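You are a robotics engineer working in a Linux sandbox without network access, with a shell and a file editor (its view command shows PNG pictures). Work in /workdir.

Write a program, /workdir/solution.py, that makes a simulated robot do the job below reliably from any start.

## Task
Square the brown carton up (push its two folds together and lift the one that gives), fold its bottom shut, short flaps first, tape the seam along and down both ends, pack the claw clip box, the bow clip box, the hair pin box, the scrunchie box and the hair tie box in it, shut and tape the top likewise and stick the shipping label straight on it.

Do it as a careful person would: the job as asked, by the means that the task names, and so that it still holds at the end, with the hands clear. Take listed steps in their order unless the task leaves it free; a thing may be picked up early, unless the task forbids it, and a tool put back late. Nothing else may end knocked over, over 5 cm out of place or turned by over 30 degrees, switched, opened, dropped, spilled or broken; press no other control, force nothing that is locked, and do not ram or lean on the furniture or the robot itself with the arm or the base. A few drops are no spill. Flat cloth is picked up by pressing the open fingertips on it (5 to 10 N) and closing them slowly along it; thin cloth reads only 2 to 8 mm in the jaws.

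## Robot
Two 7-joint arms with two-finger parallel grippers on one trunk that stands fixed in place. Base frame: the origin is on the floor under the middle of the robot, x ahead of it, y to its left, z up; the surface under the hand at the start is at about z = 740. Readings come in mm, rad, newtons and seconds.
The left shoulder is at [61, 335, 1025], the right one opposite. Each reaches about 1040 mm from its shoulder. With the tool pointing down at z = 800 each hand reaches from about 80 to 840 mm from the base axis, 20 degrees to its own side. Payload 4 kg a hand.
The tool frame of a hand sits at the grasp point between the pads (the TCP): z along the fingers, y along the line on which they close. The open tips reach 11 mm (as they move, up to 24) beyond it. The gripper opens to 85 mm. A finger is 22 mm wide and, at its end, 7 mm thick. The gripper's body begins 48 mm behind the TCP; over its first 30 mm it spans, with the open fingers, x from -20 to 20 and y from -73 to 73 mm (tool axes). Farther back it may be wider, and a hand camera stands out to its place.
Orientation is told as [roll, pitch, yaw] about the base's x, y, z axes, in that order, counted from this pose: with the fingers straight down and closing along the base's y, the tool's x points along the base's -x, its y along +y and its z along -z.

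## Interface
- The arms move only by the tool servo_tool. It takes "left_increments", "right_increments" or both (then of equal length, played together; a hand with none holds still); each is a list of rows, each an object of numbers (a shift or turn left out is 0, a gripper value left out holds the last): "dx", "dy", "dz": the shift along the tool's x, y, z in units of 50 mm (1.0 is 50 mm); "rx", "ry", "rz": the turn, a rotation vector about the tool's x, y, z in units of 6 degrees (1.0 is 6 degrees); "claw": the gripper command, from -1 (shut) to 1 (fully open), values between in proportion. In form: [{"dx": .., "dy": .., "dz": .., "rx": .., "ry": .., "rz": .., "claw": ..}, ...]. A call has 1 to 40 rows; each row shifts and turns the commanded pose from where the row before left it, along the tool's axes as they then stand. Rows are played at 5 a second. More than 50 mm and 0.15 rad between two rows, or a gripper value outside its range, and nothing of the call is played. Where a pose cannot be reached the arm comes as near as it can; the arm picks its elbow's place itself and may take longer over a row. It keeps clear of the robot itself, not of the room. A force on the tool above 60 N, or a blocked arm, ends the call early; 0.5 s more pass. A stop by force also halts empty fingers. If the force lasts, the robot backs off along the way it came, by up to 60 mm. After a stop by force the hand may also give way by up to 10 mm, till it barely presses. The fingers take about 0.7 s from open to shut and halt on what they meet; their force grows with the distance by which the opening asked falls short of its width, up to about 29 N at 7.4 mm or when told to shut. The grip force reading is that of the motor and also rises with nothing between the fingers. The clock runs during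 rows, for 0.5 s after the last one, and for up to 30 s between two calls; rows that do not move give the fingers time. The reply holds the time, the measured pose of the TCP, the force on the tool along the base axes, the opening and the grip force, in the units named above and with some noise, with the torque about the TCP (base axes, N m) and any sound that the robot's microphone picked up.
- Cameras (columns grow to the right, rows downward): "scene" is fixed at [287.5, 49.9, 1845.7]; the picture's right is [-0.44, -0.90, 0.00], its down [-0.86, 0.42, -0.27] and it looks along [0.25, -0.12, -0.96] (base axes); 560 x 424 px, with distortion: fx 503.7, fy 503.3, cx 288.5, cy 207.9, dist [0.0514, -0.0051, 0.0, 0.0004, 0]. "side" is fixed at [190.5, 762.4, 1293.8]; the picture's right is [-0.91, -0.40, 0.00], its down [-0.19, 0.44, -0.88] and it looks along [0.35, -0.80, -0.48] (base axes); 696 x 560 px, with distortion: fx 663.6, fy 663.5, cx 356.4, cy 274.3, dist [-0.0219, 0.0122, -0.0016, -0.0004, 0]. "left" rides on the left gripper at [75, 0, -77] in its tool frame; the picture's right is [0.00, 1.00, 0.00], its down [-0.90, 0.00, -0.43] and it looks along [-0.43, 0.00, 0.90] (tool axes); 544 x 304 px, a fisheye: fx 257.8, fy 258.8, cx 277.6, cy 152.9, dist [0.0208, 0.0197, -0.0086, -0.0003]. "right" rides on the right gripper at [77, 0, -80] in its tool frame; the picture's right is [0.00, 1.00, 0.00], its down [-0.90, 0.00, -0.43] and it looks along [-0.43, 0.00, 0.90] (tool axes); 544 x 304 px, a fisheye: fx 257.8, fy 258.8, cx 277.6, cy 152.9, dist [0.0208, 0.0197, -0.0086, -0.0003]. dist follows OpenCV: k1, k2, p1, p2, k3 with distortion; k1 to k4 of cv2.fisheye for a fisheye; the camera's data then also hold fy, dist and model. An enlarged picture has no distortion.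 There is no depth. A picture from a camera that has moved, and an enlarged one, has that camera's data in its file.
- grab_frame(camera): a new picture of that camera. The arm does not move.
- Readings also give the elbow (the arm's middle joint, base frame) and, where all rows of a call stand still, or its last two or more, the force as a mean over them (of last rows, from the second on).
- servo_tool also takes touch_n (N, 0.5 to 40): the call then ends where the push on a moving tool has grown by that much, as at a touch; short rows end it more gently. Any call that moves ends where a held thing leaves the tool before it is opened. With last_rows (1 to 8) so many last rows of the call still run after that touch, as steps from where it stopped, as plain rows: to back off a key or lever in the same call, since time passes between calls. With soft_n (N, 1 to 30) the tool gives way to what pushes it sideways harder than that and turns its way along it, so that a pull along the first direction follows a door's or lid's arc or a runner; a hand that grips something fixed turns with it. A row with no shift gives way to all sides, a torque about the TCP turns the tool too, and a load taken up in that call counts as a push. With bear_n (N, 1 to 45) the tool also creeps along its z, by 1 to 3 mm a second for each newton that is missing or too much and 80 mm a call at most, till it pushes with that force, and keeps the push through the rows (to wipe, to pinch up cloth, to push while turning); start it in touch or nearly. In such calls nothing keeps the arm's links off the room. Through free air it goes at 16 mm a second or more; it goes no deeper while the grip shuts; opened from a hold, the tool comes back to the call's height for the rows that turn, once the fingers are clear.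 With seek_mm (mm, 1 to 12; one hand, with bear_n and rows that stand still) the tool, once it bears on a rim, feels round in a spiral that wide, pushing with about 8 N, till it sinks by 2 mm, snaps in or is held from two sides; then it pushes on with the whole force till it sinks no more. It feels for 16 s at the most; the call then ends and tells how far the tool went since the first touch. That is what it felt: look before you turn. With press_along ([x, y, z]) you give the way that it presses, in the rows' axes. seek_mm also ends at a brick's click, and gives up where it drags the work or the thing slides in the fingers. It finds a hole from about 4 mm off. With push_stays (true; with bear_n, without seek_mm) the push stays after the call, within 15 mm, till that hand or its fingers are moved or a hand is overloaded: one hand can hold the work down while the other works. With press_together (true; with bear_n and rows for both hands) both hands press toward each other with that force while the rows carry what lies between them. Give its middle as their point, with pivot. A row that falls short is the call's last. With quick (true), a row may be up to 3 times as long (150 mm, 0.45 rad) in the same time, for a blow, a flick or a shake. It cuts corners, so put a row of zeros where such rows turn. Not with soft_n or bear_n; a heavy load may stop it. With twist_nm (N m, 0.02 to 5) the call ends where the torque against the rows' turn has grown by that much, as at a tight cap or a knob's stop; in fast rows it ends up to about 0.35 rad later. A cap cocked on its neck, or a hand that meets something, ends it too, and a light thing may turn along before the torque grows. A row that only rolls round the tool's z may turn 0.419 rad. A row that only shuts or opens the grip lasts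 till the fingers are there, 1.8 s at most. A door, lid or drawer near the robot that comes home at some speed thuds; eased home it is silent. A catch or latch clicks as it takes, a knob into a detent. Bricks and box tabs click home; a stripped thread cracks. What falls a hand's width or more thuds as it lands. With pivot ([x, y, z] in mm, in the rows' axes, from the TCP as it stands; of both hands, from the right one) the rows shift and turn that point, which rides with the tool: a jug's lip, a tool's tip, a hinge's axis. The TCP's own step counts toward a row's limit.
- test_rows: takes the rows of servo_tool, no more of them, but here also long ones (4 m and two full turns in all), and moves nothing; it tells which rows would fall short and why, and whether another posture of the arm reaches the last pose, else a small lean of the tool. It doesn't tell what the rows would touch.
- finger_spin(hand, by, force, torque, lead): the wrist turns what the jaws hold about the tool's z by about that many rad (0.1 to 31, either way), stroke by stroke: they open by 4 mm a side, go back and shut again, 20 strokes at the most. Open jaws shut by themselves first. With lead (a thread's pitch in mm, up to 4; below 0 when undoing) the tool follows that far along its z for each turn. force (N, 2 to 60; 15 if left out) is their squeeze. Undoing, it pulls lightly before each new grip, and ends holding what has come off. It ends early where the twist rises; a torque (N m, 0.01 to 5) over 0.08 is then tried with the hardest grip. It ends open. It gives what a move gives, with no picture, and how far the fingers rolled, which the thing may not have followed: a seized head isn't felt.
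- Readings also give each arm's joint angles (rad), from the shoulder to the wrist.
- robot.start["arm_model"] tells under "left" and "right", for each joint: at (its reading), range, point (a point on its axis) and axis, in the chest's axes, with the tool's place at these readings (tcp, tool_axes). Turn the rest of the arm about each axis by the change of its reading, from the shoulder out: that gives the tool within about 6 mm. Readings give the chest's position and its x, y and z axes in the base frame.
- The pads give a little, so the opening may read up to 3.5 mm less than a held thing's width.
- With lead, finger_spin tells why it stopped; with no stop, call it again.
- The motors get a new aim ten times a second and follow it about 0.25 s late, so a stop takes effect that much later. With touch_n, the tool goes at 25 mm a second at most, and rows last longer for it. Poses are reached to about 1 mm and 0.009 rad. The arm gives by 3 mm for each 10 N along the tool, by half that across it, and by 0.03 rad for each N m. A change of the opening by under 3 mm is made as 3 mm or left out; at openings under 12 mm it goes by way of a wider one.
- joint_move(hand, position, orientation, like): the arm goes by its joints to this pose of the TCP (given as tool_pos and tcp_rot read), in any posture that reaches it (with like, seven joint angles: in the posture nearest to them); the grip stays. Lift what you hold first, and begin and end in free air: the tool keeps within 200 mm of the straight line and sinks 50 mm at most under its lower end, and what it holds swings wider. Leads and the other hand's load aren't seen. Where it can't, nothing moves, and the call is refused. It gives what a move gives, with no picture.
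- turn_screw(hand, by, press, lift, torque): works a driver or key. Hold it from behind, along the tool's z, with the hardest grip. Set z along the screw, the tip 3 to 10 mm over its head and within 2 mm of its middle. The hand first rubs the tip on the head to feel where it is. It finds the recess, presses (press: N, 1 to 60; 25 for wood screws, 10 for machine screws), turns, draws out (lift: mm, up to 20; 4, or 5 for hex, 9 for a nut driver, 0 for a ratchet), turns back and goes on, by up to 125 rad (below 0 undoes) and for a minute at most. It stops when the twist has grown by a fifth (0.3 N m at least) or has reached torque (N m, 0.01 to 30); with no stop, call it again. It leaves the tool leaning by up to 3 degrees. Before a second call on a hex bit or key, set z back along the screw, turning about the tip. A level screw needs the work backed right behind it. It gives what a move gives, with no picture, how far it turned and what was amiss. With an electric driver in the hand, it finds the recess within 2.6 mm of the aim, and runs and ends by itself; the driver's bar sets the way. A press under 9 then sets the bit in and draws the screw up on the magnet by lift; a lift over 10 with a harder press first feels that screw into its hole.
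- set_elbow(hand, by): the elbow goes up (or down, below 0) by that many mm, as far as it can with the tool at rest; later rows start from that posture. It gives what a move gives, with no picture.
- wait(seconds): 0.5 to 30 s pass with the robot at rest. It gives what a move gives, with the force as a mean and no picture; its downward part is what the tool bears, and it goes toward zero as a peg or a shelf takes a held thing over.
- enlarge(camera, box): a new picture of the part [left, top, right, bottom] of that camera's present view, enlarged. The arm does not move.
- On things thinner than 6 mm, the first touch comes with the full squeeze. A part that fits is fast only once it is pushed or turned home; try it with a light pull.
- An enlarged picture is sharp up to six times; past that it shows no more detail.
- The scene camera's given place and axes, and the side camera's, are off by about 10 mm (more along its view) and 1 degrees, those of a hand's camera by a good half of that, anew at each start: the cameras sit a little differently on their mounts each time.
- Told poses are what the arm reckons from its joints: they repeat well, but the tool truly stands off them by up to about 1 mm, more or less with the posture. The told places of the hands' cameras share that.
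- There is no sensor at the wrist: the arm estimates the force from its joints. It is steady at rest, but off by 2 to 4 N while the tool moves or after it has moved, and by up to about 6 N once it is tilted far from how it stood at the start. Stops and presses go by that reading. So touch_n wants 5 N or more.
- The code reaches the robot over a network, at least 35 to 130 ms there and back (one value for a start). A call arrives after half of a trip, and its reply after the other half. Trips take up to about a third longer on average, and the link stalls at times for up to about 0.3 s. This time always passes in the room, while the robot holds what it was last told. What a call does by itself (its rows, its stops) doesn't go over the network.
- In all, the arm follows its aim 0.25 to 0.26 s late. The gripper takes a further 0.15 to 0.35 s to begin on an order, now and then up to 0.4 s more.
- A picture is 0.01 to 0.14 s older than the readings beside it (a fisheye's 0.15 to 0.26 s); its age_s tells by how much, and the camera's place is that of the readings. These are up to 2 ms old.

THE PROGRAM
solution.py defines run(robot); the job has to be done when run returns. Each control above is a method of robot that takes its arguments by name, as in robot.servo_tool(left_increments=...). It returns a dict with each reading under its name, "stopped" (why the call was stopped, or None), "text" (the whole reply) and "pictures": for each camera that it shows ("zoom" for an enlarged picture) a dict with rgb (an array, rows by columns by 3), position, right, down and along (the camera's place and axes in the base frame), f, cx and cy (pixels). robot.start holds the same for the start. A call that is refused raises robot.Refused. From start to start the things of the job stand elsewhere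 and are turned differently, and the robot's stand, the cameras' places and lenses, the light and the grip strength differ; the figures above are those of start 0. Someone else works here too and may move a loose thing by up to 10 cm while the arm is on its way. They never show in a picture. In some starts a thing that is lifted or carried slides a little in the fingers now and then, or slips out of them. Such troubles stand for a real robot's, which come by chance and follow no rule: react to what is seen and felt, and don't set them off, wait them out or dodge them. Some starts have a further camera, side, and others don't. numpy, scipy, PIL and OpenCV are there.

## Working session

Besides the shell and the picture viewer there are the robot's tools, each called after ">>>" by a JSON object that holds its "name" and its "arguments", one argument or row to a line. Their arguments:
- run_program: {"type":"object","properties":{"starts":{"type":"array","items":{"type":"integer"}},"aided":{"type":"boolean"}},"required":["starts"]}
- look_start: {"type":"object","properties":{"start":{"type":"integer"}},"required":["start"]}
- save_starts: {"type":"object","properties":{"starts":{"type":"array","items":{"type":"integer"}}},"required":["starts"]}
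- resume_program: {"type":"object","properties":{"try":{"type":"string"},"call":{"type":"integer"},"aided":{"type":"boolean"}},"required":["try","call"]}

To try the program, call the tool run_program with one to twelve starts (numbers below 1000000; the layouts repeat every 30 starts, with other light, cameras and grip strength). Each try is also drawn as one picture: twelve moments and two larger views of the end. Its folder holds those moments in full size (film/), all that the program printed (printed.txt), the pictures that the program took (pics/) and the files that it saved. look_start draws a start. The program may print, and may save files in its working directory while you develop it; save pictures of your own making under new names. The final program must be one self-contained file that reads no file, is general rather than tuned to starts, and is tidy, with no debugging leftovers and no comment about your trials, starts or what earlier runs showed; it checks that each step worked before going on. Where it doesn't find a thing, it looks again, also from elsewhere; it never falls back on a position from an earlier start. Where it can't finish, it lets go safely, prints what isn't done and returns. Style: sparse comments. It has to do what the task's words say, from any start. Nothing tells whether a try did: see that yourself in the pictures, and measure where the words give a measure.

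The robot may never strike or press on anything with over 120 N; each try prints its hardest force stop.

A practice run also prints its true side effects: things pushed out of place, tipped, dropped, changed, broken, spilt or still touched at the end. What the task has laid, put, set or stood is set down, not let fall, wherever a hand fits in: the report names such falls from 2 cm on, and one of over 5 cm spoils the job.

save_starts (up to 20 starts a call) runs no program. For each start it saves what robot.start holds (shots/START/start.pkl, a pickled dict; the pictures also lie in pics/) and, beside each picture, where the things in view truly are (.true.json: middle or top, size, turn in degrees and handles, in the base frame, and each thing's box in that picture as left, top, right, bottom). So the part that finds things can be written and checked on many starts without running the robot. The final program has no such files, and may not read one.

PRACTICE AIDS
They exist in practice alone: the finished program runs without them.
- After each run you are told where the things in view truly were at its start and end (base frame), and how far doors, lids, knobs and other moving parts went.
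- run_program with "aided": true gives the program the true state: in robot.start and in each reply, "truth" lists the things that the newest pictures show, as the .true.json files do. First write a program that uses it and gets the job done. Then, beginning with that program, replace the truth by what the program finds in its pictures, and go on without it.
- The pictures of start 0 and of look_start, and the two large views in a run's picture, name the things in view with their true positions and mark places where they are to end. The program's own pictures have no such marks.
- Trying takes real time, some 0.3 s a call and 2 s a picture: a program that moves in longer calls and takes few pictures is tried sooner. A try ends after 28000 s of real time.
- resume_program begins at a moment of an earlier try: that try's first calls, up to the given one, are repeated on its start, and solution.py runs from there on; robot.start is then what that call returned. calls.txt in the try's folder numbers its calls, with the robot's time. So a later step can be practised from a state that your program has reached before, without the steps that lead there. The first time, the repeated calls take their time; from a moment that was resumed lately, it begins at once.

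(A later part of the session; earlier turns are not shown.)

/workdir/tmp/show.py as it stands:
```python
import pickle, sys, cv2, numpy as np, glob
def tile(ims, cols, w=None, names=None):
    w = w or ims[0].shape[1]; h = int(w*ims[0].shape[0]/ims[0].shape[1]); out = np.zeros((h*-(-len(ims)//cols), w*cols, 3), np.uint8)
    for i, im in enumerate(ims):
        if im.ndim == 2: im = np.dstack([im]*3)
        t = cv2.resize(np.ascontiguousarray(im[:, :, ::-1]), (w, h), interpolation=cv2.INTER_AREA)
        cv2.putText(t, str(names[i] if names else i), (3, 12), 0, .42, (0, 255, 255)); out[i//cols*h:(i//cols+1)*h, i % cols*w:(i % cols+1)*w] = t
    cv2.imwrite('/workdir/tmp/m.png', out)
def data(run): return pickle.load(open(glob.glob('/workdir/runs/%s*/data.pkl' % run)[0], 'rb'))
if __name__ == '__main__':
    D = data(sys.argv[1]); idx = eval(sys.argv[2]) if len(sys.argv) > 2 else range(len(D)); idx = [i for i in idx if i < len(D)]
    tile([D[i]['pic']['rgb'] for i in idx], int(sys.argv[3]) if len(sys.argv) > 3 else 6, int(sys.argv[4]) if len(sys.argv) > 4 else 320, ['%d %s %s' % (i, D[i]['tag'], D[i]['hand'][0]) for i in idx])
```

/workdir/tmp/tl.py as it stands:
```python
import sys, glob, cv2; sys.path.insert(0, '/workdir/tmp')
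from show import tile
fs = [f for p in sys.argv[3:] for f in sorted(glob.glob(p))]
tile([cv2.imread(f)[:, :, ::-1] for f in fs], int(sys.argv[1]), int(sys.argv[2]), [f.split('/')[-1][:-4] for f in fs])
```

```bash
cd /workdir && sed -n '645,720p;1250,1283p;1331,1379p;1646,1802p' solution.py
```

```text
def beside_seam(place, t, top):
    g = across(t)
    return at_tip(at_height(place+10*t-58*g, top+4), turn(g, -15) @ frame(lean(g, Z, 55)[:, 2], t))


def gun_grip(slant, reach=181., depth=3.):
    """The tool's pose in the gun's axes, which stand at the roller: x from the handle, z along the roller."""
    return V(-reach, 30, depth), frame(X*np.sin(slant*DEG)-Z*np.cos(slant*DEG), X)


SAGGED = gun_grip(38, 194)


def gun_balls(grip):
    """Balls that cover the gun, in the tool's axes."""
    balls = V((0, 0, 0, 28), (-108, 58, 0, 56), (-275, 30, 0, 25))
    return np.c_[(balls[:, :3]-grip[0]) @ grip[1], balls[:, 3]]


def holding(origin, axes, grip):
    return origin+axes @ grip[0], axes @ grip[1]


def held(pose, grip):
    axes = pose[1] @ grip[1].T
    return pose[0]-axes @ grip[0], axes


def off_its_edge(gun, home, side, about):
    """Takes a gun that stands on its edge by the roll, and sets it down leaning toward its proper side."""
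    up = np.sign(gun[1][2, 1])
    grip = V(-110, 56+34*up, 0), frame(-up*Y, side*X)
    middle, axes = home[0]+home[1] @ V(-150, 30, 0), turn(Z, about) @ home[1] @ turn(X, 50*up)
    pick = holding(*gun, grip)
    rest = holding(at_height(middle-axes @ V(-150, 30, 0), TABLE+68-37*up), axes, grip)
    return ([shift(pick, -110*pick[1][:, 2]), pick], [pick],
            [shift(pick, 130*Z), shift(rest, 130*Z), rest, shift(rest, -90*rest[1][:, 2])])


def off_its_back(gun, home, side, about):
    """Raises the end of the handle till the gun hangs from it, and lays the gun back on its other side."""

    def pose(where, rise, x, slant=0., lift=0.):
        along, nose = level(where[1][:, 0]), at_height(where[0]+30*where[1][:, 1], GUN_AXIS+lift)
        nose[0] -= min(rise, 40)*np.interp(nose[0], (600, 740), (0, 2))
        return nose-262*turn(across(along), rise) @ along, turn(across(along), -slant) @ frame(-Z, x*along)

    first, last = pose(gun, 60, side, 0, 110), pose(home, 65, -side, 10, 90)
    halfway = (first[0]+last[0])/2, turn(Z, about) @ line(first, last, 2)[0][1]
    down = [pose(home, rise, -side, rise*.65) for rise in range(65, -1, -13)]
    return ([pose(gun, 0, side, 0, 110), pose(gun, 0, side)], [pose(gun, rise, side) for rise in range(20, 81, 20)],
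            [first, halfway, last, shift(down[0], 90*Z), *down, shift(down[-1], 120*Z)])


def hanging(t, tilt):
    return frame(across(t), -(Z*np.cos(tilt*DEG)+t*np.sin(tilt*DEG)))


# Places of the roller: along the seam, above the top, and the gun's tilt.
TAPE_START = (-148, 0, 0), (-142, -42, 0), (-130, -42, 0)
TAPE_FIRST_END = (-109, -42, 0), (-110, -2, 0), (-116, 10, 0), (-112, 18, 0), (-100, 18, 0), (-100, 7.5, 0), (-68, 7.5, 0)
TAPE_TOP = (20, 7.5, 10), (95, 8, 40)
TAPE_FAR_END = (104, 8, 50), (112, 13, 52), (124, 8, 57), (126, -14, 62), (108, -16, 62), (108, -51, 62)
TAPE_LEAVE = (150, -50, 44), (155, 60, 25), (60, 70, 0)
TAPE_PASS = TAPE_START, TAPE_FIRST_END, TAPE_TOP, TAPE_FAR_END, TAPE_LEAVE


def taping(place, t, top, grip, *stretches):
    return [holding(at_height(place+a*t, top+z), hanging(t, tilt), grip) for s in stretches for a, z, tilt in s]


def before_taping(place, t, top, grip):
    return holding(at_height(place-120*t+110*across(t), top+60), hanging(t, 0), grip)


def toppling(box, size, spot, way, side):
        return min(shows) > .17 and self.flaps[2:].min() > 75

    # The gun

    def note_gun(self, roller, axes):
        self.gun = roller, axes
        for part, middle, half in (('handle', V(-222, 30, 0), V(75, 13, 17)), ('roll', V(-104, 57, 0), V(52, 52, 29)),
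                                   ('roller', V(-25, 10, 0), V(39, 24, 29))):
            self.room.boxes['gun '+part] = roller+axes @ middle, axes, half

    def note_grip(self):
        self.arm['left'].load = gun_balls(self.in_hand)

    def see_gun(self):
        def middle(pose):
            return pose[0]+pose[1] @ V(-150, 30, 0)

        self.note_gun(*self.find('tape gun', 'left', lambda views: best_fit(search_gun(views)),
                                 at_height(middle(self.gun), GUN_AXIS), 300, [-Y, Y, X], middle=middle))
        return self.gun

    def see_grip(self):
        view = self.view('left')
        (p, R), gun = view.pose, held(view.pose, SAGGED)
        (roller, axes), agree = fit_gun([view], gun, ('white', 'wood'), spread=IN_FINGERS, axes=gun[1], pivot=SAGGED[0])
        if agree < GOOD:
            raise Failed('the gun does not sit in the hand as it should')
        place = (p-roller) @ axes
        self.in_hand = gun_grip(np.arcsin(axes[:, 0] @ R[:, 2])/DEG, -place[0], place[2])
        self.note_grip()

    # The boxes and the label

    def floor_at(self, spot):
class Job(Eyes):
    """The steps. Each looks first, so that it can be taken up again after a mishap."""

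    def __init__(self, robot):
        super().__init__(robot)
        self.spot = self.seam = self.gun_home = self.gun_rest = self.way_back = self.pinch = self.laid_with = None
        self.gun_taken = self.tape_laid = False

    def attempt(self, step, *args):
        for again in range(9):
            try:
                if again:
                    self.let_go()
                step(*args)
                return True
            except Exception as trouble:
                print(f'{step.__name__}: {trouble}')
        return False

    def let_go(self):
        """Sets down what the hands hold and takes them clear."""
        self.carrying.clear()
        self.wait(1)
        if not self.gun_taken or self.gap('left') < 10:
            self.note_empty_hand()
        if self.way_back:
            self.put_box_back()
        for h in HANDS*2:
            with suppress(Failed):
                self.withdraw_gun() if h == 'left' and self.gun_taken else self.withdraw(h)
            self.free_elbow()
        if self.gun_taken:
            self.park('right')
            self.put_gun_back()
        with suppress(Failed):
            self.park('right', 85)
        self.park('left', None if self.pinch else 85)
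        self.park('right', 85)

    def withdraw(self, h):
        p, R = self.aim[h] = self.pose(h)
        if p[2] < 950:
            if h == 'right' or not self.pinch:
                self.grip(h, min(85, self.gap(h)+12))
            self.go(h, (p-40*R[:, 2]+10*Z, R), step=10)
            self.nudge(h, Z*max(0, 980-self.aim[h][0][2]), step=25)

    # Squaring up

    def hold_seam(self):
        where = self.place, -self.axis, self.top()
        seams = [on_seam(*where, *way) for way in ((60, 0), (50, 0), (60, 6), (55, 12))]
        gun_way = [self.aim['left']]+taping(*where, self.in_hand, TAPE_START[::2], TAPE_FIRST_END[3::3])
        with self.kept_free(self.sweep('left', self.joints('left'), gun_way)):
            routes = [[shift(seam, 80*Z), seam, beside_seam(*where)] for seam in seams]
            route = first_good(routes, lambda r: self.ease('right', r, alone=False), 13)
            self.stage('right', route, 50)
        self.confirm_carton('right')
        self.go('right', shift(route[1], 60*Z))
        self.go('right', shift(route[1], -7*Z), step=4)
        self.flaps = OPEN+90
        self.note_carton()

    # Taping

    def note_empty_hand(self):
        self.gun_taken, self.arm['left'].load, self.arm['left'].bend = False, NO_LOAD, 0

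    def tape_route(self, grip):
        where = self.place, -self.axis, self.top()
        return [before_taping(*where, grip)]+taping(*where, grip, *TAPE_PASS)

    def right_gun(self, gun):
        on_edge = gun[1][2, 2] > -.7
        righting = off_its_edge if on_edge else off_its_back
        ways = [righting(gun, self.gun_home, side, about) for about in (0, 180) for side in (1, -1)]
        come, pivot, carry = first_good(ways, lambda way: self.ease('left', sum(way, []), ('gun',)), 15)
        self.stage('left', come+pivot+carry, 85 if on_edge else 55, ('gun',))
        if self.go('left', come[1], step=8, touch_n=12):
            raise Failed('the hand met something on its way to the gun')
        self.grip('left', 0 if on_edge else 20.5)
        self.go('left', *pivot, step=5)
        self.grip('left', 0)
        self.note_gun(*self.gun_home)
        self.go('left', *carry[:-1], step=8, angle=3)
        self.grip('left', 85 if on_edge else 55)
        self.go('left', carry[-1], step=8)

    def take_gun(self):
        """Lifted in a light grip, the gun tips until its handle bears on the hand, and then sits firmly."""
        for _ in range(3):
            gun = self.see_gun()
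            if gun[1][2, 2] > .7:
                break
            self.right_gun(gun)
        else:
            raise Failed('the gun does not lie right side up')

        def route(slant):
            pick = holding(*gun, gun_grip(slant, 183.5))
            return [shift(pick, 110*Z), pick, shift(pick, 190*np.sin((38-slant)*DEG)*Z), shift(pick, 190*Z)]

        def ease(bend):
            self.arm['left'].bend = bend
            picking = max(self.ease('left', route(s), ('gun',)) for s in (16, 4))
            return min(picking, self.ease('left', self.tape_route(SAGGED), ('carton', 'gun')))

        self.arm['left'].bend = max((1, -1), key=ease)
        slant = first_good((20, 16, 12, 8, 4), lambda s: self.ease('left', route(s), ('gun',)), 15)
        above, pick, tipped, high = route(slant)
        self.stage('left', [above, pick, high], 55, ('gun',))
        self.go('left', shift(pick, 45*Z))
        self.confirm('tape gun', gun[0], fit_gun([self.view('left')], gun))
        if self.go('left', pick, step=8, touch_n=12):
            raise Failed('the hand met something on its way to the gun')
        self.grip('left', 20.5)
        if not 19 < self.gap('left') < 27:
            raise Failed('the handle is not between the fingers')
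        if self.gun_home is None:
            self.gun_home, self.gun_rest = gun, shift(pick, -4*gun[1][:, 0])
        self.gun_taken, self.in_hand = True, SAGGED
        self.room.drop('gun')
        self.note_grip()
        self.go('left', tipped, step=4)
        self.grip('left', 0)
        self.carrying.add('left')
        self.go('left', high, step=15)

    def withdraw_gun(self):
        self.aim['left'] = self.pose('left')
        roller = held(self.aim['left'], self.in_hand)[0]
        if roller[2] < self.top()+40 and norm((roller-self.place)[:2]) < 200:
            if roller[2] < self.top()+5:
                self.nudge('left', 20*self.axis*np.sign((roller-self.place) @ self.axis)-20*across(self.axis), step=6)
            self.nudge('left', Z*(self.top()+60-roller[2])-60*across(self.axis), step=12)

    def put_gun_back(self):
        self.stage('left', [shift(self.gun_rest, 190*Z), self.gun_rest], None, ('gun', 'leaflet'))
        self.go('left', shift(self.gun_rest, 120*Z), step=20)
        self.go('left', shift(self.gun_rest, Z), step=6)
        self.carrying.discard('left')
        self.grip('left', 50)
        self.note_empty_hand()
        self.note_gun(*self.gun_home)
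        self.nudge('left', 40*Z, step=10)
        self.nudge('left', 150*Z)

    def return_gun(self):
        if not self.gun_taken:
            self.take_gun()
        self.park('right')
        self.put_gun_back()
        (roller, axes), (home, home_axes) = self.see_gun(), self.gun_home
        if norm(roller-home) > 30 or norm(rotvec(axes.T @ home_axes)) > 10*DEG:
            raise Failed('the gun does not lie where it lay')
        self.gun_home = None

    def run_tape(self):
        where = self.place, -self.axis, self.top()

        def poses(*stretches):
            return taping(*where, self.in_hand, *stretches)

        self.stage('left', self.tape_route(self.in_hand), None, ('carton', 'gun'), True)
        self.see_grip()
        self.hold_seam()
        self.see_grip()
        self.go('left', *poses(TAPE_START), step=15)
        self.heard = ''
        self.go('left', *poses(TAPE_FIRST_END), step=3.5)
        if 'rip' not in self.heard:
            raise Failed('the tape did not take')
        self.in_hand = shift(self.in_hand, X*(2.5-self.lag('left')[2]))
        aside = beside_seam(*where)
        self.nudge('right', 25*Z, step=6)
        self.go('right', shift(aside, 25*Z), step=10, gap=0)
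        self.go('right', shift(aside, -8*Z), step=4)
        self.go('left', *poses(TAPE_TOP), step=5)
        self.go('left', *poses(TAPE_FAR_END), step=3)
        for tilt in range(50, 17, -4):
            depth = np.interp(tilt, (18, 34), (-38, -51))
            self.go('left', *poses([(107+(62-tilt)*.15, depth, tilt)]), step=4, angle=2)
            if 'snap' in self.heard:
                break
        else:
            raise Failed('the tape was not cut')
        self.tape_laid = True
        self.go('left', *poses([(150, depth, tilt)]), step=5)
        self.go('left', *poses(TAPE_LEAVE[1:]), step=20, angle=5)
        self.nudge('right', 30*Z, step=10)
        self.nudge('right', 90*Z+30*across(self.axis))

    def tape_seam(self):
        if not self.tape_laid:
            self.line_up()
            self.park('right')
            self.take_gun()
            self.run_tape()
        if self.gun_home is not None:
            self.return_gun()
        taped, self.tape_laid = self.seam_is_taped(), False
        if not taped:
            raise Failed('the tape does not run along the seam and down both ends')

    # Packing
```

```bash
cd /workdir && sed -n '84,97p;200,536p' solution.py
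```

```text
    x = unit(x-z*(z @ x))
    return np.column_stack([x, np.cross(z, x), z])


def first_good(options, score, good=30):
    """The first option that scores well, or else the best."""
    scored = []
    for option in options:
        scored.append((score(option), option))
        if scored[-1][0] >= good:
            return option
    return max(scored, key=lambda s: s[0])[1]


        return np.concatenate([links, p[:, None]+hand[:, :3] @ R.transpose(0, 2, 1)], 1), np.r_[self.RADII, hand[:, 3]]


class Room:
    """What the arms must keep clear of: the table, the wall on its right, the shelf above it, and boxes around things."""

    def __init__(self):
        self.boxes = {}
        self.put('pole', V(-35, 0, 0), 0, (80, 80, 1200))
        self.set_corner(NEAREST_EDGE, NEAREST_WALL)

    def set_corner(self, edge, wall):
        self.edge, self.wall = edge, wall
        self.boxes['shelf'] = V(edge+830, 0, 1930), np.eye(3), V(300, 1500, 500)

    def put(self, name, middle, yaw, size):
        self.boxes[name] = at_height(middle, TABLE), turn(Z, yaw), V(size[0]/2, size[1]/2, size[2])

    def drop(self, thing):
        self.boxes = {name: box for name, box in self.boxes.items() if name.split()[0] != thing}

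    def distance(self, P, skip=()):
        d = P[..., 1]-self.wall
        if 'table' not in skip:
            d = np.minimum(d, P[..., 2]-TABLE)
        for name, (middle, R, half) in self.boxes.items():
            if name.split()[0] not in skip:
                o = np.abs((P-middle) @ R)-half
                d = np.minimum(d, norm(np.maximum(o, 0))+np.minimum(o.max(-1), 0))
        return d


class Bot:
    """Moves the arms along poses, clear of the room and of each other."""

    def __init__(self, robot):
        self.robot, self.last = robot, robot.start
        self.arm = {h: Arm(robot.start, h) for h in HANDS}
        self.room = Room()
        self.random = np.random.default_rng(0)
        self.aim = {h: self.pose(h) for h in HANDS}
        self.heard, self.carrying, self.reserved = '', set(), NO_LOAD

    def call(self, name, **args):
        try:
            reply = getattr(self.robot, name)(**args)
        except self.robot.Refused as reason:
            raise Failed(str(reason))
        if 'left_tool_pos' in reply:
            self.last = reply
            for h in HANDS:
                self.arm[h].gap = self.gap(h)
        self.room.wall += 15*('right upper arm leant' in reply['text'])
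        self.heard += ' '.join(row for row in reply['text'].split('\n') if row.startswith('heard'))
        return reply

    def pose(self, h):
        return V(*self.last[h+'_tool_pos']), Rotation.from_euler('xyz', self.last[h+'_tcp_rot']).as_matrix() @ DOWN

    def joints(self, h):
        return V(*self.last[h+'_joint angles'])

    def force(self, h):
        return V(*self.last[h+'_wrist_force'])

    def gap(self, h):
        return self.last[h+'_finger_gap']

    def lag(self, h):
        """How far the tool stands off its aim, which grows with the force on it."""
        return self.pose(h)[0]-self.aim[h][0]

    def wait(self, seconds):
        self.call('wait', seconds=seconds)

    def rows(self, h, path, gap):
        rows, (p, R) = [], self.aim[h]
        for q, S in path:
            values = np.r_[R.T @ (q-p)/50, rotvec(R.T @ S)/DEG/6]
            rows.append(dict(zip(('dx', 'dy', 'dz', 'rx', 'ry', 'rz'), values.tolist())))
            p, R = q, S
        if gap is not None:
            rows[0]['claw'] = float(np.clip(gap/42.5-1, -1, 1))
        return rows

    def rows_off_wall(self, path, least=90):
        """How many rows surely leave the right elbow clear of the wall."""
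        arm, Q = self.arm['right'], self.joints('right')[None]
        for k, pose in enumerate(path):
            before, Q = Q, arm.solve(Q, pose, 2)[0]
            least += 30*norm(Q-before)[0]
            if arm.elbow(Q[0])[1] < self.room.wall+least:
                return k
        return len(path)

    def mind_wall(self, path):
        """Raises the elbow where it nears the wall; tells how many rows may be played."""
        if self.rows_off_wall(path[:4]) < len(path[:4]):
            self.call('set_elbow', hand='right', by=300)
            if not self.rows_off_wall(path[:1], 70):
                raise Failed('the right elbow would meet the wall')
        return max(1, self.rows_off_wall(path))

    def free_elbow(self):
        """Takes a right elbow that has come too near the wall off it, by the joints."""
        arm, here = self.arm['right'], self.joints('right')
        if arm.elbow(here)[1] < self.room.wall+75:
            goals = np.clip(here+self.random.normal(0, .15, (400, 7)), arm.low+.15, arm.high-.15)
            free = np.mean([self.clearance('right', Q, None, False) for Q in np.linspace(here, goals, 5)[1:]], 0)
            self.jump('right', goals[np.argmax(free+np.minimum(arm.balls(goals)[0][:, 1, 1], self.room.wall+140))])

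    def play(self, paths, gaps, **options):
        """Plays the rows; tells whether an expected touch ended them."""
        done, total = 0, len(next(iter(paths.values())))
        while done < total:
            n = min(40, total-done)
            if 'right' in paths:
                n = self.mind_wall(paths['right'][done:done+n])
            part = {h: p[done:done+n] for h, p in paths.items()}
            increments = {h+'_increments': self.rows(h, p, gaps.get(h)) for h, p in part.items()}
            reply = self.call('servo_tool', **increments, **options)
            done += n
            short = [row for row in reply['text'].split('\n') if 'out of reach' in row]
            trouble = reply['stopped'] or (short and short[0])
            if not trouble:
                self.aim.update({h: p[-1] for h, p in part.items()})
                continue
            # A stop takes the push out of both arms.
            idle = {h: self.aim[h] for h in HANDS if h not in paths}
            self.aim = {h: self.pose(h) for h in HANDS}
            if 'as much as was asked' in trouble:
                return True
            if 'left the tool' not in trouble or any(h+' hand' in trouble for h in self.carrying):
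                raise Failed(trouble)
            for h, aim in idle.items():
                self.go(h, aim)
            row = done-n+int(re.search(r'\d+', trouble)[0])
            return self.play(dense(self.aim, {h: p[row-1:] for h, p in paths.items()}), gaps, **options)
        return False

    def go(self, h, *poses, step=40., angle=8., gap=None, **options):
        return self.play(dense(self.aim, {h: poses}, step, angle), {h: gap}, **options)

    def both(self, *pairs, step=40., angle=8., **options):
        ways = {h: [pair[i] for pair in pairs] for i, h in enumerate(HANDS)}
        return self.play(dense(self.aim, ways, step, angle), {}, **options)

    def nudge(self, h, d, **options):
        return self.go(h, shift(self.aim[h], d), **options)

    def grip(self, h, gap):
        self.play({h: [self.aim[h]]*6}, {h: gap})

    @contextmanager
    def kept_free(self, balls):
        """Reserves these balls for the other arm's work."""
        self.reserved = balls
        try:
            yield
        finally:
            self.reserved = NO_LOAD

    def clearance(self, h, Q, touch, alone):
        """With touch, the hand is at work: it may meet the table and the things named."""
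        B, r = self.arm[h].balls(Q)
        free = self.room.distance(B)-r
        if touch is not None:
            free[:, 5:7] = self.room.distance(B[:, 5:7], touch)-r[5:7]
            free[:, 7] = 1e3
            free[:, 8:] = self.room.distance(B[:, 8:], ('table', *touch))-r[8:]+15
            apart = (cdist(B.reshape(-1, 3), self.reserved[:, :3])-self.reserved[:, 3]).min(1, initial=1e3).reshape(free.shape)
            free = np.minimum(free, apart-r+15*(np.arange(len(r)) > 6))
        free[:, 1] = np.minimum(free[:, 1], B[:, 1, 1]-self.room.wall-85)
        for side, arm in self.arm.items():
            trunk = np.linspace(at_height(arm.shoulder, 700), arm.shoulder, 6)
            free[:, 3:] = np.minimum(free[:, 3:], norm(B[:, 3:, None]-trunk).min(2)-r[3:]-55)
            if side != h and not alone:
                other, radii = arm.balls(self.joints(side)[None])
                free = np.minimum(free, (norm(B[:, :, None]-other[0])-radii).min(2)-r+15)
        return free.min(1)

    def hand_room(self, poses):
        """How near the gripper comes to anything but the table and the carton."""
        B = balls_at(poses, Arm.HAND)
        return (self.room.distance(B[..., :3], ('table', 'carton'))-B[..., 3]).min()

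    def follow(self, h, Q, start, route, touch=None, alone=False):
        """Where each posture ends on this route, and its least margin on the way."""
        arm, margin = self.arm[h], np.full(len(Q), 1e3)
        for pose in dense({h: start}, {h: route}, 50, 10)[h]:
            Q, miss = arm.solve(Q, pose, 3)
            margin = np.minimum.reduce([margin, arm.comfort(Q), self.clearance(h, Q, touch, alone), 100-miss*2e4])
        return Q, margin

    def sweep(self, h, joints, route, balls=None):
        """The balls that the arm passes through on this route."""
        arm, Q, passed = self.arm[h], joints[None], []
        for pose in dense({h: route[0]}, {h: route}, 50, 10)[h]:
            Q = arm.solve(Q, pose, 3)[0]
            middles, radii = arm.balls(Q)
            passed.append(np.c_[middles[0], radii][:balls])
        return np.concatenate(passed)

    def postures(self, h, route, touch, alone):
        seeds = self.random.uniform((-1.8, 0, -2, .5, -2.8, -1.9, -2.9), (1.8, 1.9, 2, 2.4, 2.8, 1.9, 2.9), (128, 7))
        seeds[0] = self.joints(h)
        Q, miss = self.arm[h].solve(seeds, route[0], 25)
        Q = Q[np.argsort(miss)[:max(1, np.sum(miss < 2e-3))]]
        return Q, self.follow(h, Q, route[0], route, touch, alone)[1]

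    def ease(self, h, route, touch=('carton',), alone=True):
        """The margin that the best posture keeps on this route."""
        return self.postures(h, route, touch, alone)[1].max()

    def directly(self, h, route, touch=('carton',), alone=False):
        """The margin kept by going to the route in a straight line and along it."""
        q, there = self.follow(h, self.joints(h)[None], self.aim[h], route[:1])
        return min(there[0]+10, self.follow(h, q, route[0], route, touch, alone)[1][0])

    def choose(self, h, routes, touch=('carton',)):
        """A route that the arm can take as it stands, or else the easiest."""
        route = first_good(routes, lambda r: self.directly(h, r, touch), 25)
        return route if self.directly(h, route, touch) >= 25 else first_good(routes, lambda r: self.ease(h, r, touch, False))

    def ladder(self, h, pose):
        """Poses above this one, from the lowest in which the hand is well clear of all things down to itself."""
        poses, balls = [], self.arm[h].hand()
        for z in range(0, 181, 30):
            poses.insert(0, shift(pose, z*Z))
            if (self.room.distance(poses[0][0]+balls[:, :3] @ pose[1].T)-balls[:, 3]).min() > 45:
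                break
        return poses

    def stage(self, h, route, gap=None, touch=('carton',), alone=False):
        """Goes to the route's first pose, in a posture that is good for all of it."""
        first, pace = route[0], dict(step=25, angle=5) if len(self.arm[h].load) else {}
        best = self.directly(h, route, touch, alone)
        if best < 25:
            here = self.joints(h)[None]
            risen = first_good(self.ladder(h, self.aim[h]), lambda p: self.follow(h, here, self.aim[h], [p], touch)[1][0], 5)
            self.go(h, risen, **pace)
            enough = min(25, self.ease(h, route, touch, alone)-8)
            route = [first_good(self.ladder(h, first), lambda p: self.ease(h, [p]+route, touch, alone), enough)]+route
            best = self.change_posture(h, route, touch, alone)
        self.go(h, route[0], first, gap=gap, **pace)
        self.true_up(h)
        return best

    def true_up(self, h):
        """Each stop shifts the robot's aim a little off the one kept here; in free air the two can be matched again."""
        if norm(self.lag(h)) > 1.8:
            self.wait(.5)
            wanted, self.aim[h] = self.aim[h], self.pose(h)
            self.go(h, wanted)

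    def change_posture(self, h, route, touch, alone):
        for _ in range(8):
            best = self.directly(h, route, touch, alone)
            if best >= 25:
                return best
            Q, margin = first_good((self.postures(h, route, touch, alone) for _ in range(4)), lambda found: found[1].max(), 10)
            margin = np.minimum(margin, self.clearance(h, Q, None, False)+10)
            if best > np.clip(margin.max()-7, -10, 18):
                return best
            if margin.max() > -10:
                self.swing(h, Q[margin > min(margin.max()-4, 32)])
        raise NoWay(f'the {h} arm has no clear way')

    def swing(self, h, goals):
        """Goes by the joints to one of these postures, in legs so short that the arm keeps to the planned way."""
        arm, here = self.arm[h], self.joints(h)
        goals = goals[self.random.integers(len(goals), size=400)]
        astray = self.random.normal(0, np.linspace(0, .6, 400)[:, None], goals.shape)
        via = np.clip((here+goals)/2+astray, arm.low+.3, arm.high-.3)
        ways = np.r_[np.linspace(here, via, 16), np.linspace(via, goals, 16)]
        free = V(*[self.clearance(h, Q, None, False) for Q in ways])
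        tried = np.max([np.sum(cdist(Q, arm.refused, 'chebyshev') < .25, 1) for Q in ways], 0)
        lengths = np.abs([via-here, goals-via]).max(2)
        flips_load = (np.minimum(via[:, 5]*here[5], goals[:, 5]*here[5]) < .4*abs(here[5]))*(len(arm.load) > 0)
        leans_back = ((ways[3:, :, 1] < -.5) & (np.abs(ways[3:, :, 5]) < .8)).any(0)
        awkward = 2*(np.abs(goals[:, 5]) > 1.75)+6*flips_load+6*leans_back+tried/2
        i = np.argmin(lengths.sum(0)*(1+20*np.exp(-free/20).mean(0))+awkward)
        if free[:, i].min() < min(0, free[0, i], free[-1, i])-8:
            return
        for a, b, length in zip((here, via[i]), (via[i], goals[i]), lengths[:, i]):
            for posture in np.linspace(a, b, int(length)+2)[1:]:
                if not self.jump(h, posture):
                    return

    def stage_both(self, pairs, gap):
        """Each arm leaves room for the other's elbow."""
        routes = {h: [pair[i] for pair in pairs] for i, h in enumerate(HANDS)}
        Q, margin = self.postures('right', routes['right'], ('carton',), True)
        inward = V(*[self.arm['right'].elbow(joints)[1]+330 for joints in Q])
        joints = Q[np.argmax(np.minimum(margin, 30)-.03*np.abs(inward))]
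        for h, other in (HANDS, HANDS[::-1]):
            with self.kept_free(self.sweep(other, joints, routes[other], 3)-(0, 0, 0, 25)):
                self.stage(h, routes[h], gap, alone=True)
            joints = self.joints(h)

    def ease_both(self, pairs):
        return min(self.ease(h, [pair[i] for pair in pairs]) for i, h in enumerate(HANDS))

    def resting_place(self, h):
        return V(430, 330 if h == 'left' else max(-400, self.room.wall+215), 1110)

    def park(self, h, gap=None):
        poses = [(self.resting_place(h), frame(-Z, heading(yaw))) for yaw in (0, 60, -60, 120, -120)]
        self.stage(h, [max(poses, key=lambda pose: min(self.directly(h, [pose]), 40))], gap)
        if abs(self.arm[h].elbow(self.joints(h))[1]) < 270:
            self.call('set_elbow', hand=h, by=300)

    def jump(self, h, posture):
        (place,), (R,), *_ = self.arm[h].forward(posture[None])
        angles = Rotation.from_matrix(R @ DOWN.T).as_euler('xyz')
        try:
            reply = self.call('joint_move', hand=h, position=place.tolist(), orientation=angles.tolist(), like=posture.tolist())
        except Failed:
            self.arm[h].refused = np.r_[self.arm[h].refused[-7:], [posture]]
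            return False
        self.aim[h] = self.pose(h)
        if reply['stopped']:
            raise Failed(reply['stopped'])
        return np.abs(self.joints(h)-posture).max() < .4


# The things' sizes, and the hands' ways for each piece of work

LONG, SHORT, HIGH, FLAP, FLAT = 213.5, 153.5, 95., 73., 357.
TOP_UPSIDE_DOWN, TOP_UPRIGHT = TABLE+FLAP+HIGH+1, TABLE+HIGH
GUN_AXIS, LABEL_HEIGHT, TRAY_FLOOR = TABLE+29, TABLE+75, TABLE+4
BOXES = {'claw clip box': V(85, 46, 34), 'bow clip box': V(80, 50, 26), 'hair pin box': V(70, 36, 20),
         'scrunchie box': V(54, 54, 34), 'hair tie box': V(75, 40, 28)}
# Two stacks in the middle, clear of the short flaps' swing: how far aside, at what height, and whether held by its length.
PACKING = {'claw clip box': (-27, TABLE+4), 'bow clip box': (-28, TABLE+38), 'hair pin box': (38, TABLE+7.5, True),
           'scrunchie box': (42, TABLE+27.5), 'hair tie box': (-4, TABLE+64)}
```

```bash
cd /workdir && python3 tmp/tl.py 3 440 runs/109_start501/pics/266_left.png runs/109_start501/pics/278_left.png runs/109_start501/pics/281_left.png runs/109_start501/pics/285_left.png runs/109_start501/pics/291_left.png runs/109_start501/pics/304_left.png runs/109_start501/pics/308_left.png runs/109_start501/pics/311_left.png runs/109_start501/pics/324_left.png; sed -n 225,262p runs/109_start501/calls.txt | tr '\n' ';'; ls runs/109_start501/pics | sed -n 1,200p | grep png | tr '\n' ' '
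```

```text
225 454.2 s wait;226 454.2 s grab_frame;227 455.3 s wait;228 455.4 s grab_frame;229 457.2 s servo_tool;230 464.2 s servo_tool;231 470.8 s wait;232 473.1 s servo_tool;233 474.6 s servo_tool;234 477.3 s servo_tool;235 480.8 s servo_tool;236 481.9 s wait;237 481.9 s grab_frame;238 485.5 s servo_tool;239 486.6 s wait;240 486.6 s grab_frame;241 488.0 s servo_tool;242 491.2 s servo_tool;243 492.3 s wait;244 492.3 s grab_frame;245 494.9 s servo_tool;246 498.2 s servo_tool;247 499.1 s servo_tool;248 500.2 s wait;249 500.2 s grab_frame;250 502.9 s servo_tool;251 505.3 s servo_tool;252 511.2 s servo_tool;253 513.2 s servo_tool;254 515.0 s servo_tool;255 516.6 s wait;256 518.2 s servo_tool;257 520.1 s servo_tool;258 521.1 s servo_tool;259 524.1 s servo_tool;260 525.1 s wait;261 525.2 s grab_frame;262 526.7 s servo_tool;000_left.png 000_right.png 000_scene.png 000_side.png 013_left.png 023_left.png 027_left.png 033_left.png 039_left.png 044_left.png 052_right.png 055_right.png 059_right.png 064_right.png 072_right.png 075_right.png 086_left.png 091_left.png 093_right.png 103_left.png 113_left.png 115_right.png 131_left.png 149_right.png 165_left.png 168_left.png 182_left.png 184_right.png 204_left.png 207_left.png 218_left.png 220_right.png 234_left.png 241_left.png 243_right.png 253_left.png 256_left.png 266_left.png 268_right.png 278_left.png 281_left.png 285_left.png 291_left.png 304_left.png 308_left.png 311_left.png 319_left.png 324_left.png 332_left.png 336_left.png 345_left.png 349_left.png 358_left.png 362_left.png 370_left.png 374_left.png 383_left.png 387_left.png 395_left.png 400_left.png 
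```

View /workdir/tmp/m.png

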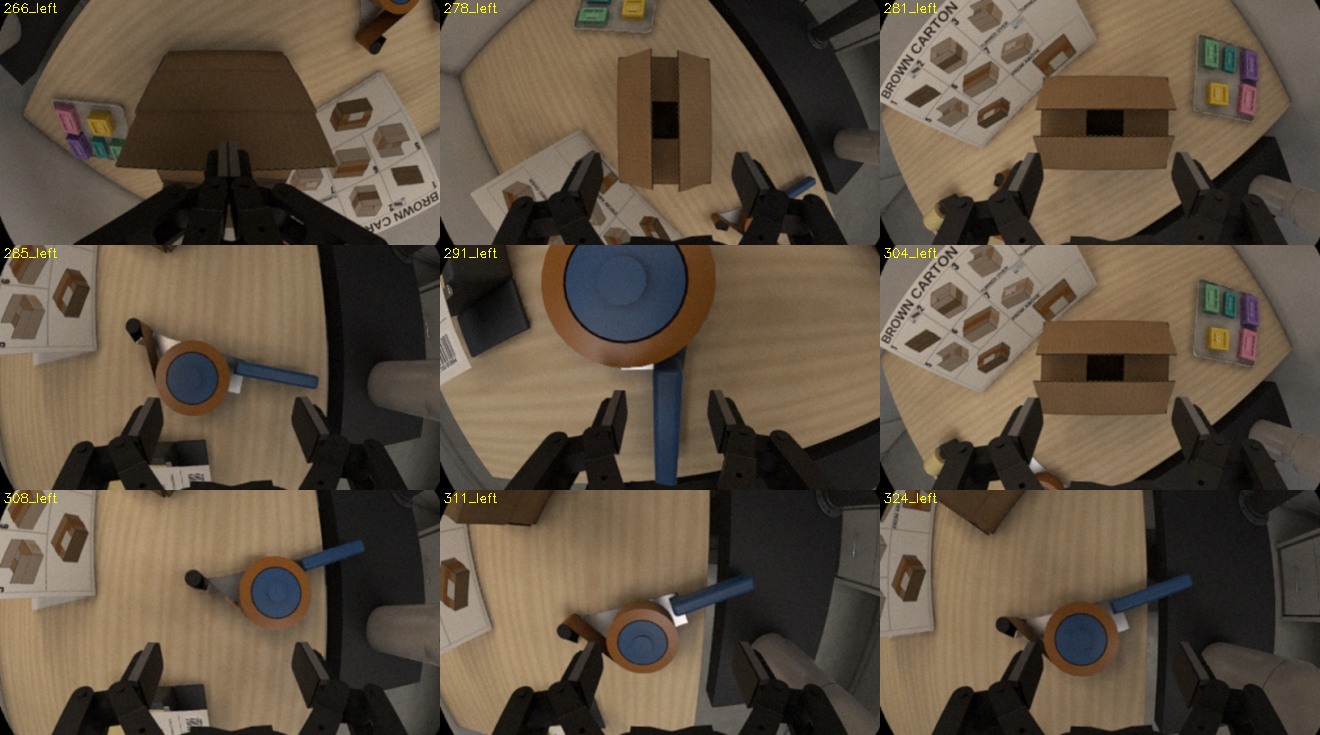

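```bash
cd /workdir && sed -n '136,200p' solution.py; sed -n 1,60p sim.py; ls shots | head -50 | tr '\n' ' '; cat build.py; cat exp/peek.py
```

```text
class Arm:
    """Kinematics for many postures at once."""
    WRIST = V((0, 0, -309, 58), (0, 0, -215, 50))
    RADII = V(58, 60, 52, 52, 58, 50, 48)
    HAND = V((-10, 0, -108, 47), (0, 42, -65, 30), (0, -42, -65, 30), (84, 0, -102, 21), (58, 0, -157, 35))

    def __init__(self, start, hand):
        m = start['arm_model'][hand]
        origin, axes = V(*start['chest position']), np.array(start['chest axes']).T
        self.zero = V(*m['at'])
        self.low, self.high = np.array(m['range']).T
        self.points = np.array(m['point']) @ axes.T+origin
        self.axes = unit(np.array(m['axis'])) @ axes.T
        self.tcp, self.tool = axes @ m['tcp']+origin, axes @ np.array(m['tool_axes']).T
        self.cross = np.array([np.cross(a, np.eye(3)).T for a in self.axes])
        self.shoulder = self.points[1]
        self.load, self.gap, self.bend = NO_LOAD, 85., 0
        self.refused = np.zeros((0, 7))

    def forward(self, Q):
        d = (Q-self.zero)[:, :, None, None]
        turns = np.eye(3)+np.sin(d)*self.cross+(1-np.cos(d))*(self.cross @ self.cross)
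        R, t = np.tile(np.eye(3), (len(Q), 1, 1)), np.zeros((len(Q), 3))
        P, A = [], []
        for i in range(7):
            P.append(R @ self.points[i]+t)
            A.append(R @ self.axes[i])
            R = R @ turns[:, i]
            t = P[-1]-R @ self.points[i]
        return R @ self.tcp+t, R @ self.tool, np.stack(P, 1), np.stack(A, 1)

    def motion(self, Q):
        """The tool's pose, and how it moves with each joint."""
        p, R, P, A = self.forward(Q)
        return p, R, np.concatenate([np.cross(A, p[:, None]-P)/300, A], 2)

    def solve(self, Q, pose, rounds):
        """Moves the joints as little as possible, as the arm's own control does."""
        for k in range(rounds+1):
            p, R, Jt = self.motion(Q)
            e = np.c_[(pose[0]-p)/300, rotvec(pose[1] @ R.transpose(0, 2, 1))]
            if k == rounds:
                return Q, norm(e)
            dq = (Jt @ np.linalg.solve(Jt.transpose(0, 2, 1) @ Jt+1e-3*np.eye(6), e[..., None]))[..., 0]
            dq *= np.minimum(1, .4/(np.abs(dq).max(1, keepdims=True)+1e-9))
            Q = np.clip(Q+dq, self.low, self.high)

    def comfort(self, Q):
        """The margin from the joints' ends, from singular postures, and from a straight or wrongly bent wrist."""
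        ends, agility = np.minimum(Q-self.low, self.high-Q).min(1), np.linalg.svd(self.motion(Q)[2], compute_uv=False)[:, -1]
        return np.minimum.reduce([250*ends, 400*agility-25, 12+70*np.abs(Q[:, 5])*(self.bend*Q[:, 5] >= 0)])

    def elbow(self, joints):
        return self.forward(joints[None])[2][0, 3]

    def hand(self):
        return np.r_[[(0, 0, 0, 22+.35*self.gap)], self.HAND, self.load]

    def balls(self, Q):
        """Middles and radii of balls that cover the links, the fingertips, the hand and its load."""
        p, R, P, _ = self.forward(Q)
        shoulder, elbow, wrist, flange = P[:, 1], P[:, 3], P[:, 5], P[:, 6]
        links = np.stack([.4*shoulder+.6*elbow, elbow, (2*elbow+wrist)/3, (elbow+2*wrist)/3, wrist, (wrist+flange)/2, flange], 1)
        hand = self.hand()
        return np.concatenate([links, p[:, None]+hand[:, :3] @ R.transpose(0, 2, 1)], 1), np.r_[self.RADII, hand[:, 3]]
"""Kinematic dry run of the job on the 30 layouts: python3 sim.py [layouts]"""
import sys, os; os.environ['OMP_NUM_THREADS'] = '1'
from off import *
import numpy as np, io, contextlib, traceback
A = pickle.load(open('/workdir/tmp/layouts.pkl', 'rb'))
def go(k):
    S = None
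    if isinstance(k, str):
        import glob
        r, n = k.split(':'); d = glob.glob(f'/workdir/runs/{r}*')[0]; S = pickle.loads(pickle.load(open(d+'/states.pkl', 'rb'))[int(n)][1]); k = int(d.split('start')[1]) % 30
    open('/tmp/job%d.py' % k, 'w').write(open('src/job.py').read().replace('span() < flat-4', 'True'))
    G = load('src/core.py', 'src/geo.py', 'src/vision.py', 'src/shapes.py', 'src/see.py', 'src/see_sim.py', '/tmp/job%d.py' % k, 'src/explain.py'); globals().update(G)
    G.update(TRUTH=A[k], LAYOUT=A[k]['edges'], REAL=False, SAG=int(os.environ.get('SAG', 0)))
    OUT = []; log = []; where = ['']
    class Sim(Fake):
        def __init__(s):
            super().__init__(k); s.arm = {h: Arm(s.start, h) for h in HANDS}; s.q = {h: V(*s.start[h+'_joint angles']) for h in HANDS}
            b = Bot(s); s.cmd = dict(b.aim); s.gaps = dict(left=85, right=85); s.n = 0; s.jumps = 0
        def reply(s, text=''):
            s.n += 1; r = dict(text=text+'\nheard: rip snap', stopped=None, pictures=dict(left=0, right=0))
            for h in HANDS:
                p, R = s.cmd[h]; r.update({h+'_tool_pos': p, h+'_tcp_rot': Rotation.from_matrix(R @ DOWN.T).as_euler('xyz'), h+'_joint angles': s.q[h], h+'_finger_gap': s.gaps[h], h+'_wrist_force': Z*0})
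            return r
        def servo_tool(s, **a):
            for h in HANDS:
                for row in a.get(h+'_increments', ()):
                    p, R = s.cmd[h]; d = V(row['dx'], row['dy'], row['dz'])*50; w = V(row['rx'], row['ry'], row['rz'])*6*DEG
                    assert norm(d) < 50 and norm(w) < .15
                    s.cmd[h] = p+R @ d, R @ Rotation.from_rotvec(w).as_matrix(); Q, miss = s.arm[h].solve(s.q[h][None], s.cmd[h], 3); s.q[h] = Q[0]
                    if 'claw' in row: s.gaps[h] = (row['claw']+1)*42.5+3 if row['claw'] > -1 else 22
                    if miss[0] > .006:
                        if not any(l[0] == 'MISS' and l[1] == where[0].split('/')[-1] for l in log): log.append(('MISS', where[0].split('/')[-1], h[0], '%.3f' % miss[0], [f.line[:50] for f in traceback.extract_stack() if f.name == 'run_tape'], [f.lineno for f in traceback.extract_stack() if f.name == 'run_tape'], s.q[h].round(1), (s.cmd[h][0]-J.place).round()))
                        continue
                    B, r = s.arm[h].balls(Q); m = min((J.room.distance(B[0, :5])-r[:5]).min(), (J.room.distance(B[0, 5:7], ('carton',))-r[5:7]).min())
                    o = HANDS[h == 'left']; B2, r2 = s.arm[o].balls(s.q[o][None]); dd = norm(B[0][:, None]-B2[0])-r[:, None]-r2; dd[7:, 7:] += 25
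                    if dd.min() < -12 and 'park270' not in where[0].split('/')[-1]:
                        old = [l for l in log if l[0] == 'ARMS' and l[1] == where[0].split('/')[-1]]
                        if not old or old[0][2] > dd.min():
                            for l in old: log.remove(l)
                            log.append(('ARMS', where[0].split('/')[-1], int(dd.min()), h[0], *np.unravel_index(dd.argmin(), dd.shape), [f.name for f in traceback.extract_stack()][-7:-4], s.cmd['left'][0].astype(int), s.cmd['right'][0].astype(int)))
                    if m < -3 and not any(l[0] == 'HIT' and l[1] == where[0].split('/')[-1] for l in log): log.append(('HIT', where[0].split('/')[-1], h[0], int(m)))
            return s.reply()
        def joint_move(s, hand, position, orientation, like):
            if len(J.arm[hand].load) and like[5]*s.q[hand][5] < 0: log.append(('FLIP', where[0].split('/')[-1], '%.1f' % s.q[hand][5], '%.1f' % like[5]))
            s.q[hand] = V(*like); s.cmd[hand] = V(*position), Rotation.from_euler('xyz', orientation).as_matrix() @ DOWN; s.jumps += 1; return s.reply()
        def set_elbow(s, hand, by):
            arm = s.arm[hand]; q = s.q[hand][None]
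            for _ in range(25):
                c = [arm.solve(q+d*V(0, 0, .05, 0, 0, 0, 0), s.cmd[hand], 3) for d in (1, -1)]
                c = [x[0] for x in c if x[1][0] < 1e-3]+[q]; q = max(c, key=lambda Q: arm.balls(Q)[0][0, 1, 2])
            s.q[hand] = q[0]; return s.reply()
        def wait(s, seconds): return s.reply()
        def grab_frame(s, camera): return s.reply()
    st = Bot.stage
    def stage(self, h, *a, **kw):
        where[0] = '/'.join(f.name for f in traceback.extract_stack()[:-1] if f.name not in ('attempt', 'work', 'go', '<module>', 'worker', 'mapstar', 'stage', 'stage_both', '<listcomp>') and f.filename == '<string>')+str(self.roll)
        why = lambda: explain(self, h, a[0], a[2] if len(a) > 2 else ('carton',), kw.get('alone', len(a) > 3 and a[3]))
        w = where[0]
        try: m = st(self, h, *a, **kw)
        except Failed:
0 1 10 11 12 13 14 15 16 17 18 19 2 20 21 22 23 24 25 26 27 28 29 3 30 31 32 33 34 35 36 37 38 39 4 40 41 42 43 44 45 46 47 48 49 5 50 51 52 53 """python3 build.py [truth|real|final] [KEY=VALUE ...] [resume=RUN:STEP]"""
import sys, glob, pickle, re, py_compile
mode = sys.argv[1]
files = dict(real='core cam dev geo vision shapes see job dev2', final='core geo vision shapes see job')[mode].split()
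s = ''.join(open(f'/workdir/src/{f}.py').read() for f in files)
for a in sys.argv[2:]:
    k, v = a.split('=', 1)
    if k == 'resume':
        r, n, *view = v.split(':'); d = glob.glob(f'/workdir/runs/{r}*')[0]; t, blob = pickle.load(open(d+'/states.pkl', 'rb'))[int(n)]
        if view:
            w = pickle.load(open(d+'/data.pkl', 'rb'))[int(view[0])]; S = pickle.loads(blob); S['job'].update(w['me']); S['truth'] = w['truth']; t, blob = w['t'], pickle.dumps(S)
        s += f'RESUME = {blob!r}\nFIRST = {n}\n'; print(d, 't', t)
        print(''.join([l for l in open(d+'/calls.txt') if any(abs(float(x)-t) < .11 for x in re.findall(r'\d+\.\d+', l)[:1])][-3:]))
    elif k == 'add': s += open(v).read()
    else: s += f'{k} = {v}\n'
open('/workdir/solution.py', 'w').write(s); py_compile.compile('/workdir/solution.py', doraise=True)

def run(robot):
    b = Job(robot)
    for k in range(1):
        b.wait(.5)
        state(b, 'peek')
        for h in HANDS:
            p, R = b.pose(h); builtins.print(h, p+R[:, 2]*tip_reach(b.gap(h)), b.force(h), b.gap(h))
        builtins.print(open('log.txt').read())
        c = V(*TRUTH['brown carton']['centre'])
        zoom_at(b, 'side', at_height(c, 800), 260, 'a%d' % k)
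        zoom_at(b, 'scene', at_height(c, 800), 300, 'b%d' % k)
        snap(b, 'left', 'c%d' % k); snap(b, 'right', 'd%d' % k)
```

>>> {"name": "save_starts", "arguments": {
  "starts": [501]
}}

```text
shots/501: start.pkl, pics/000_scene.true.json, pics/000_right.true.json, pics/000_left.true.json, pics/000_side.true.json
```

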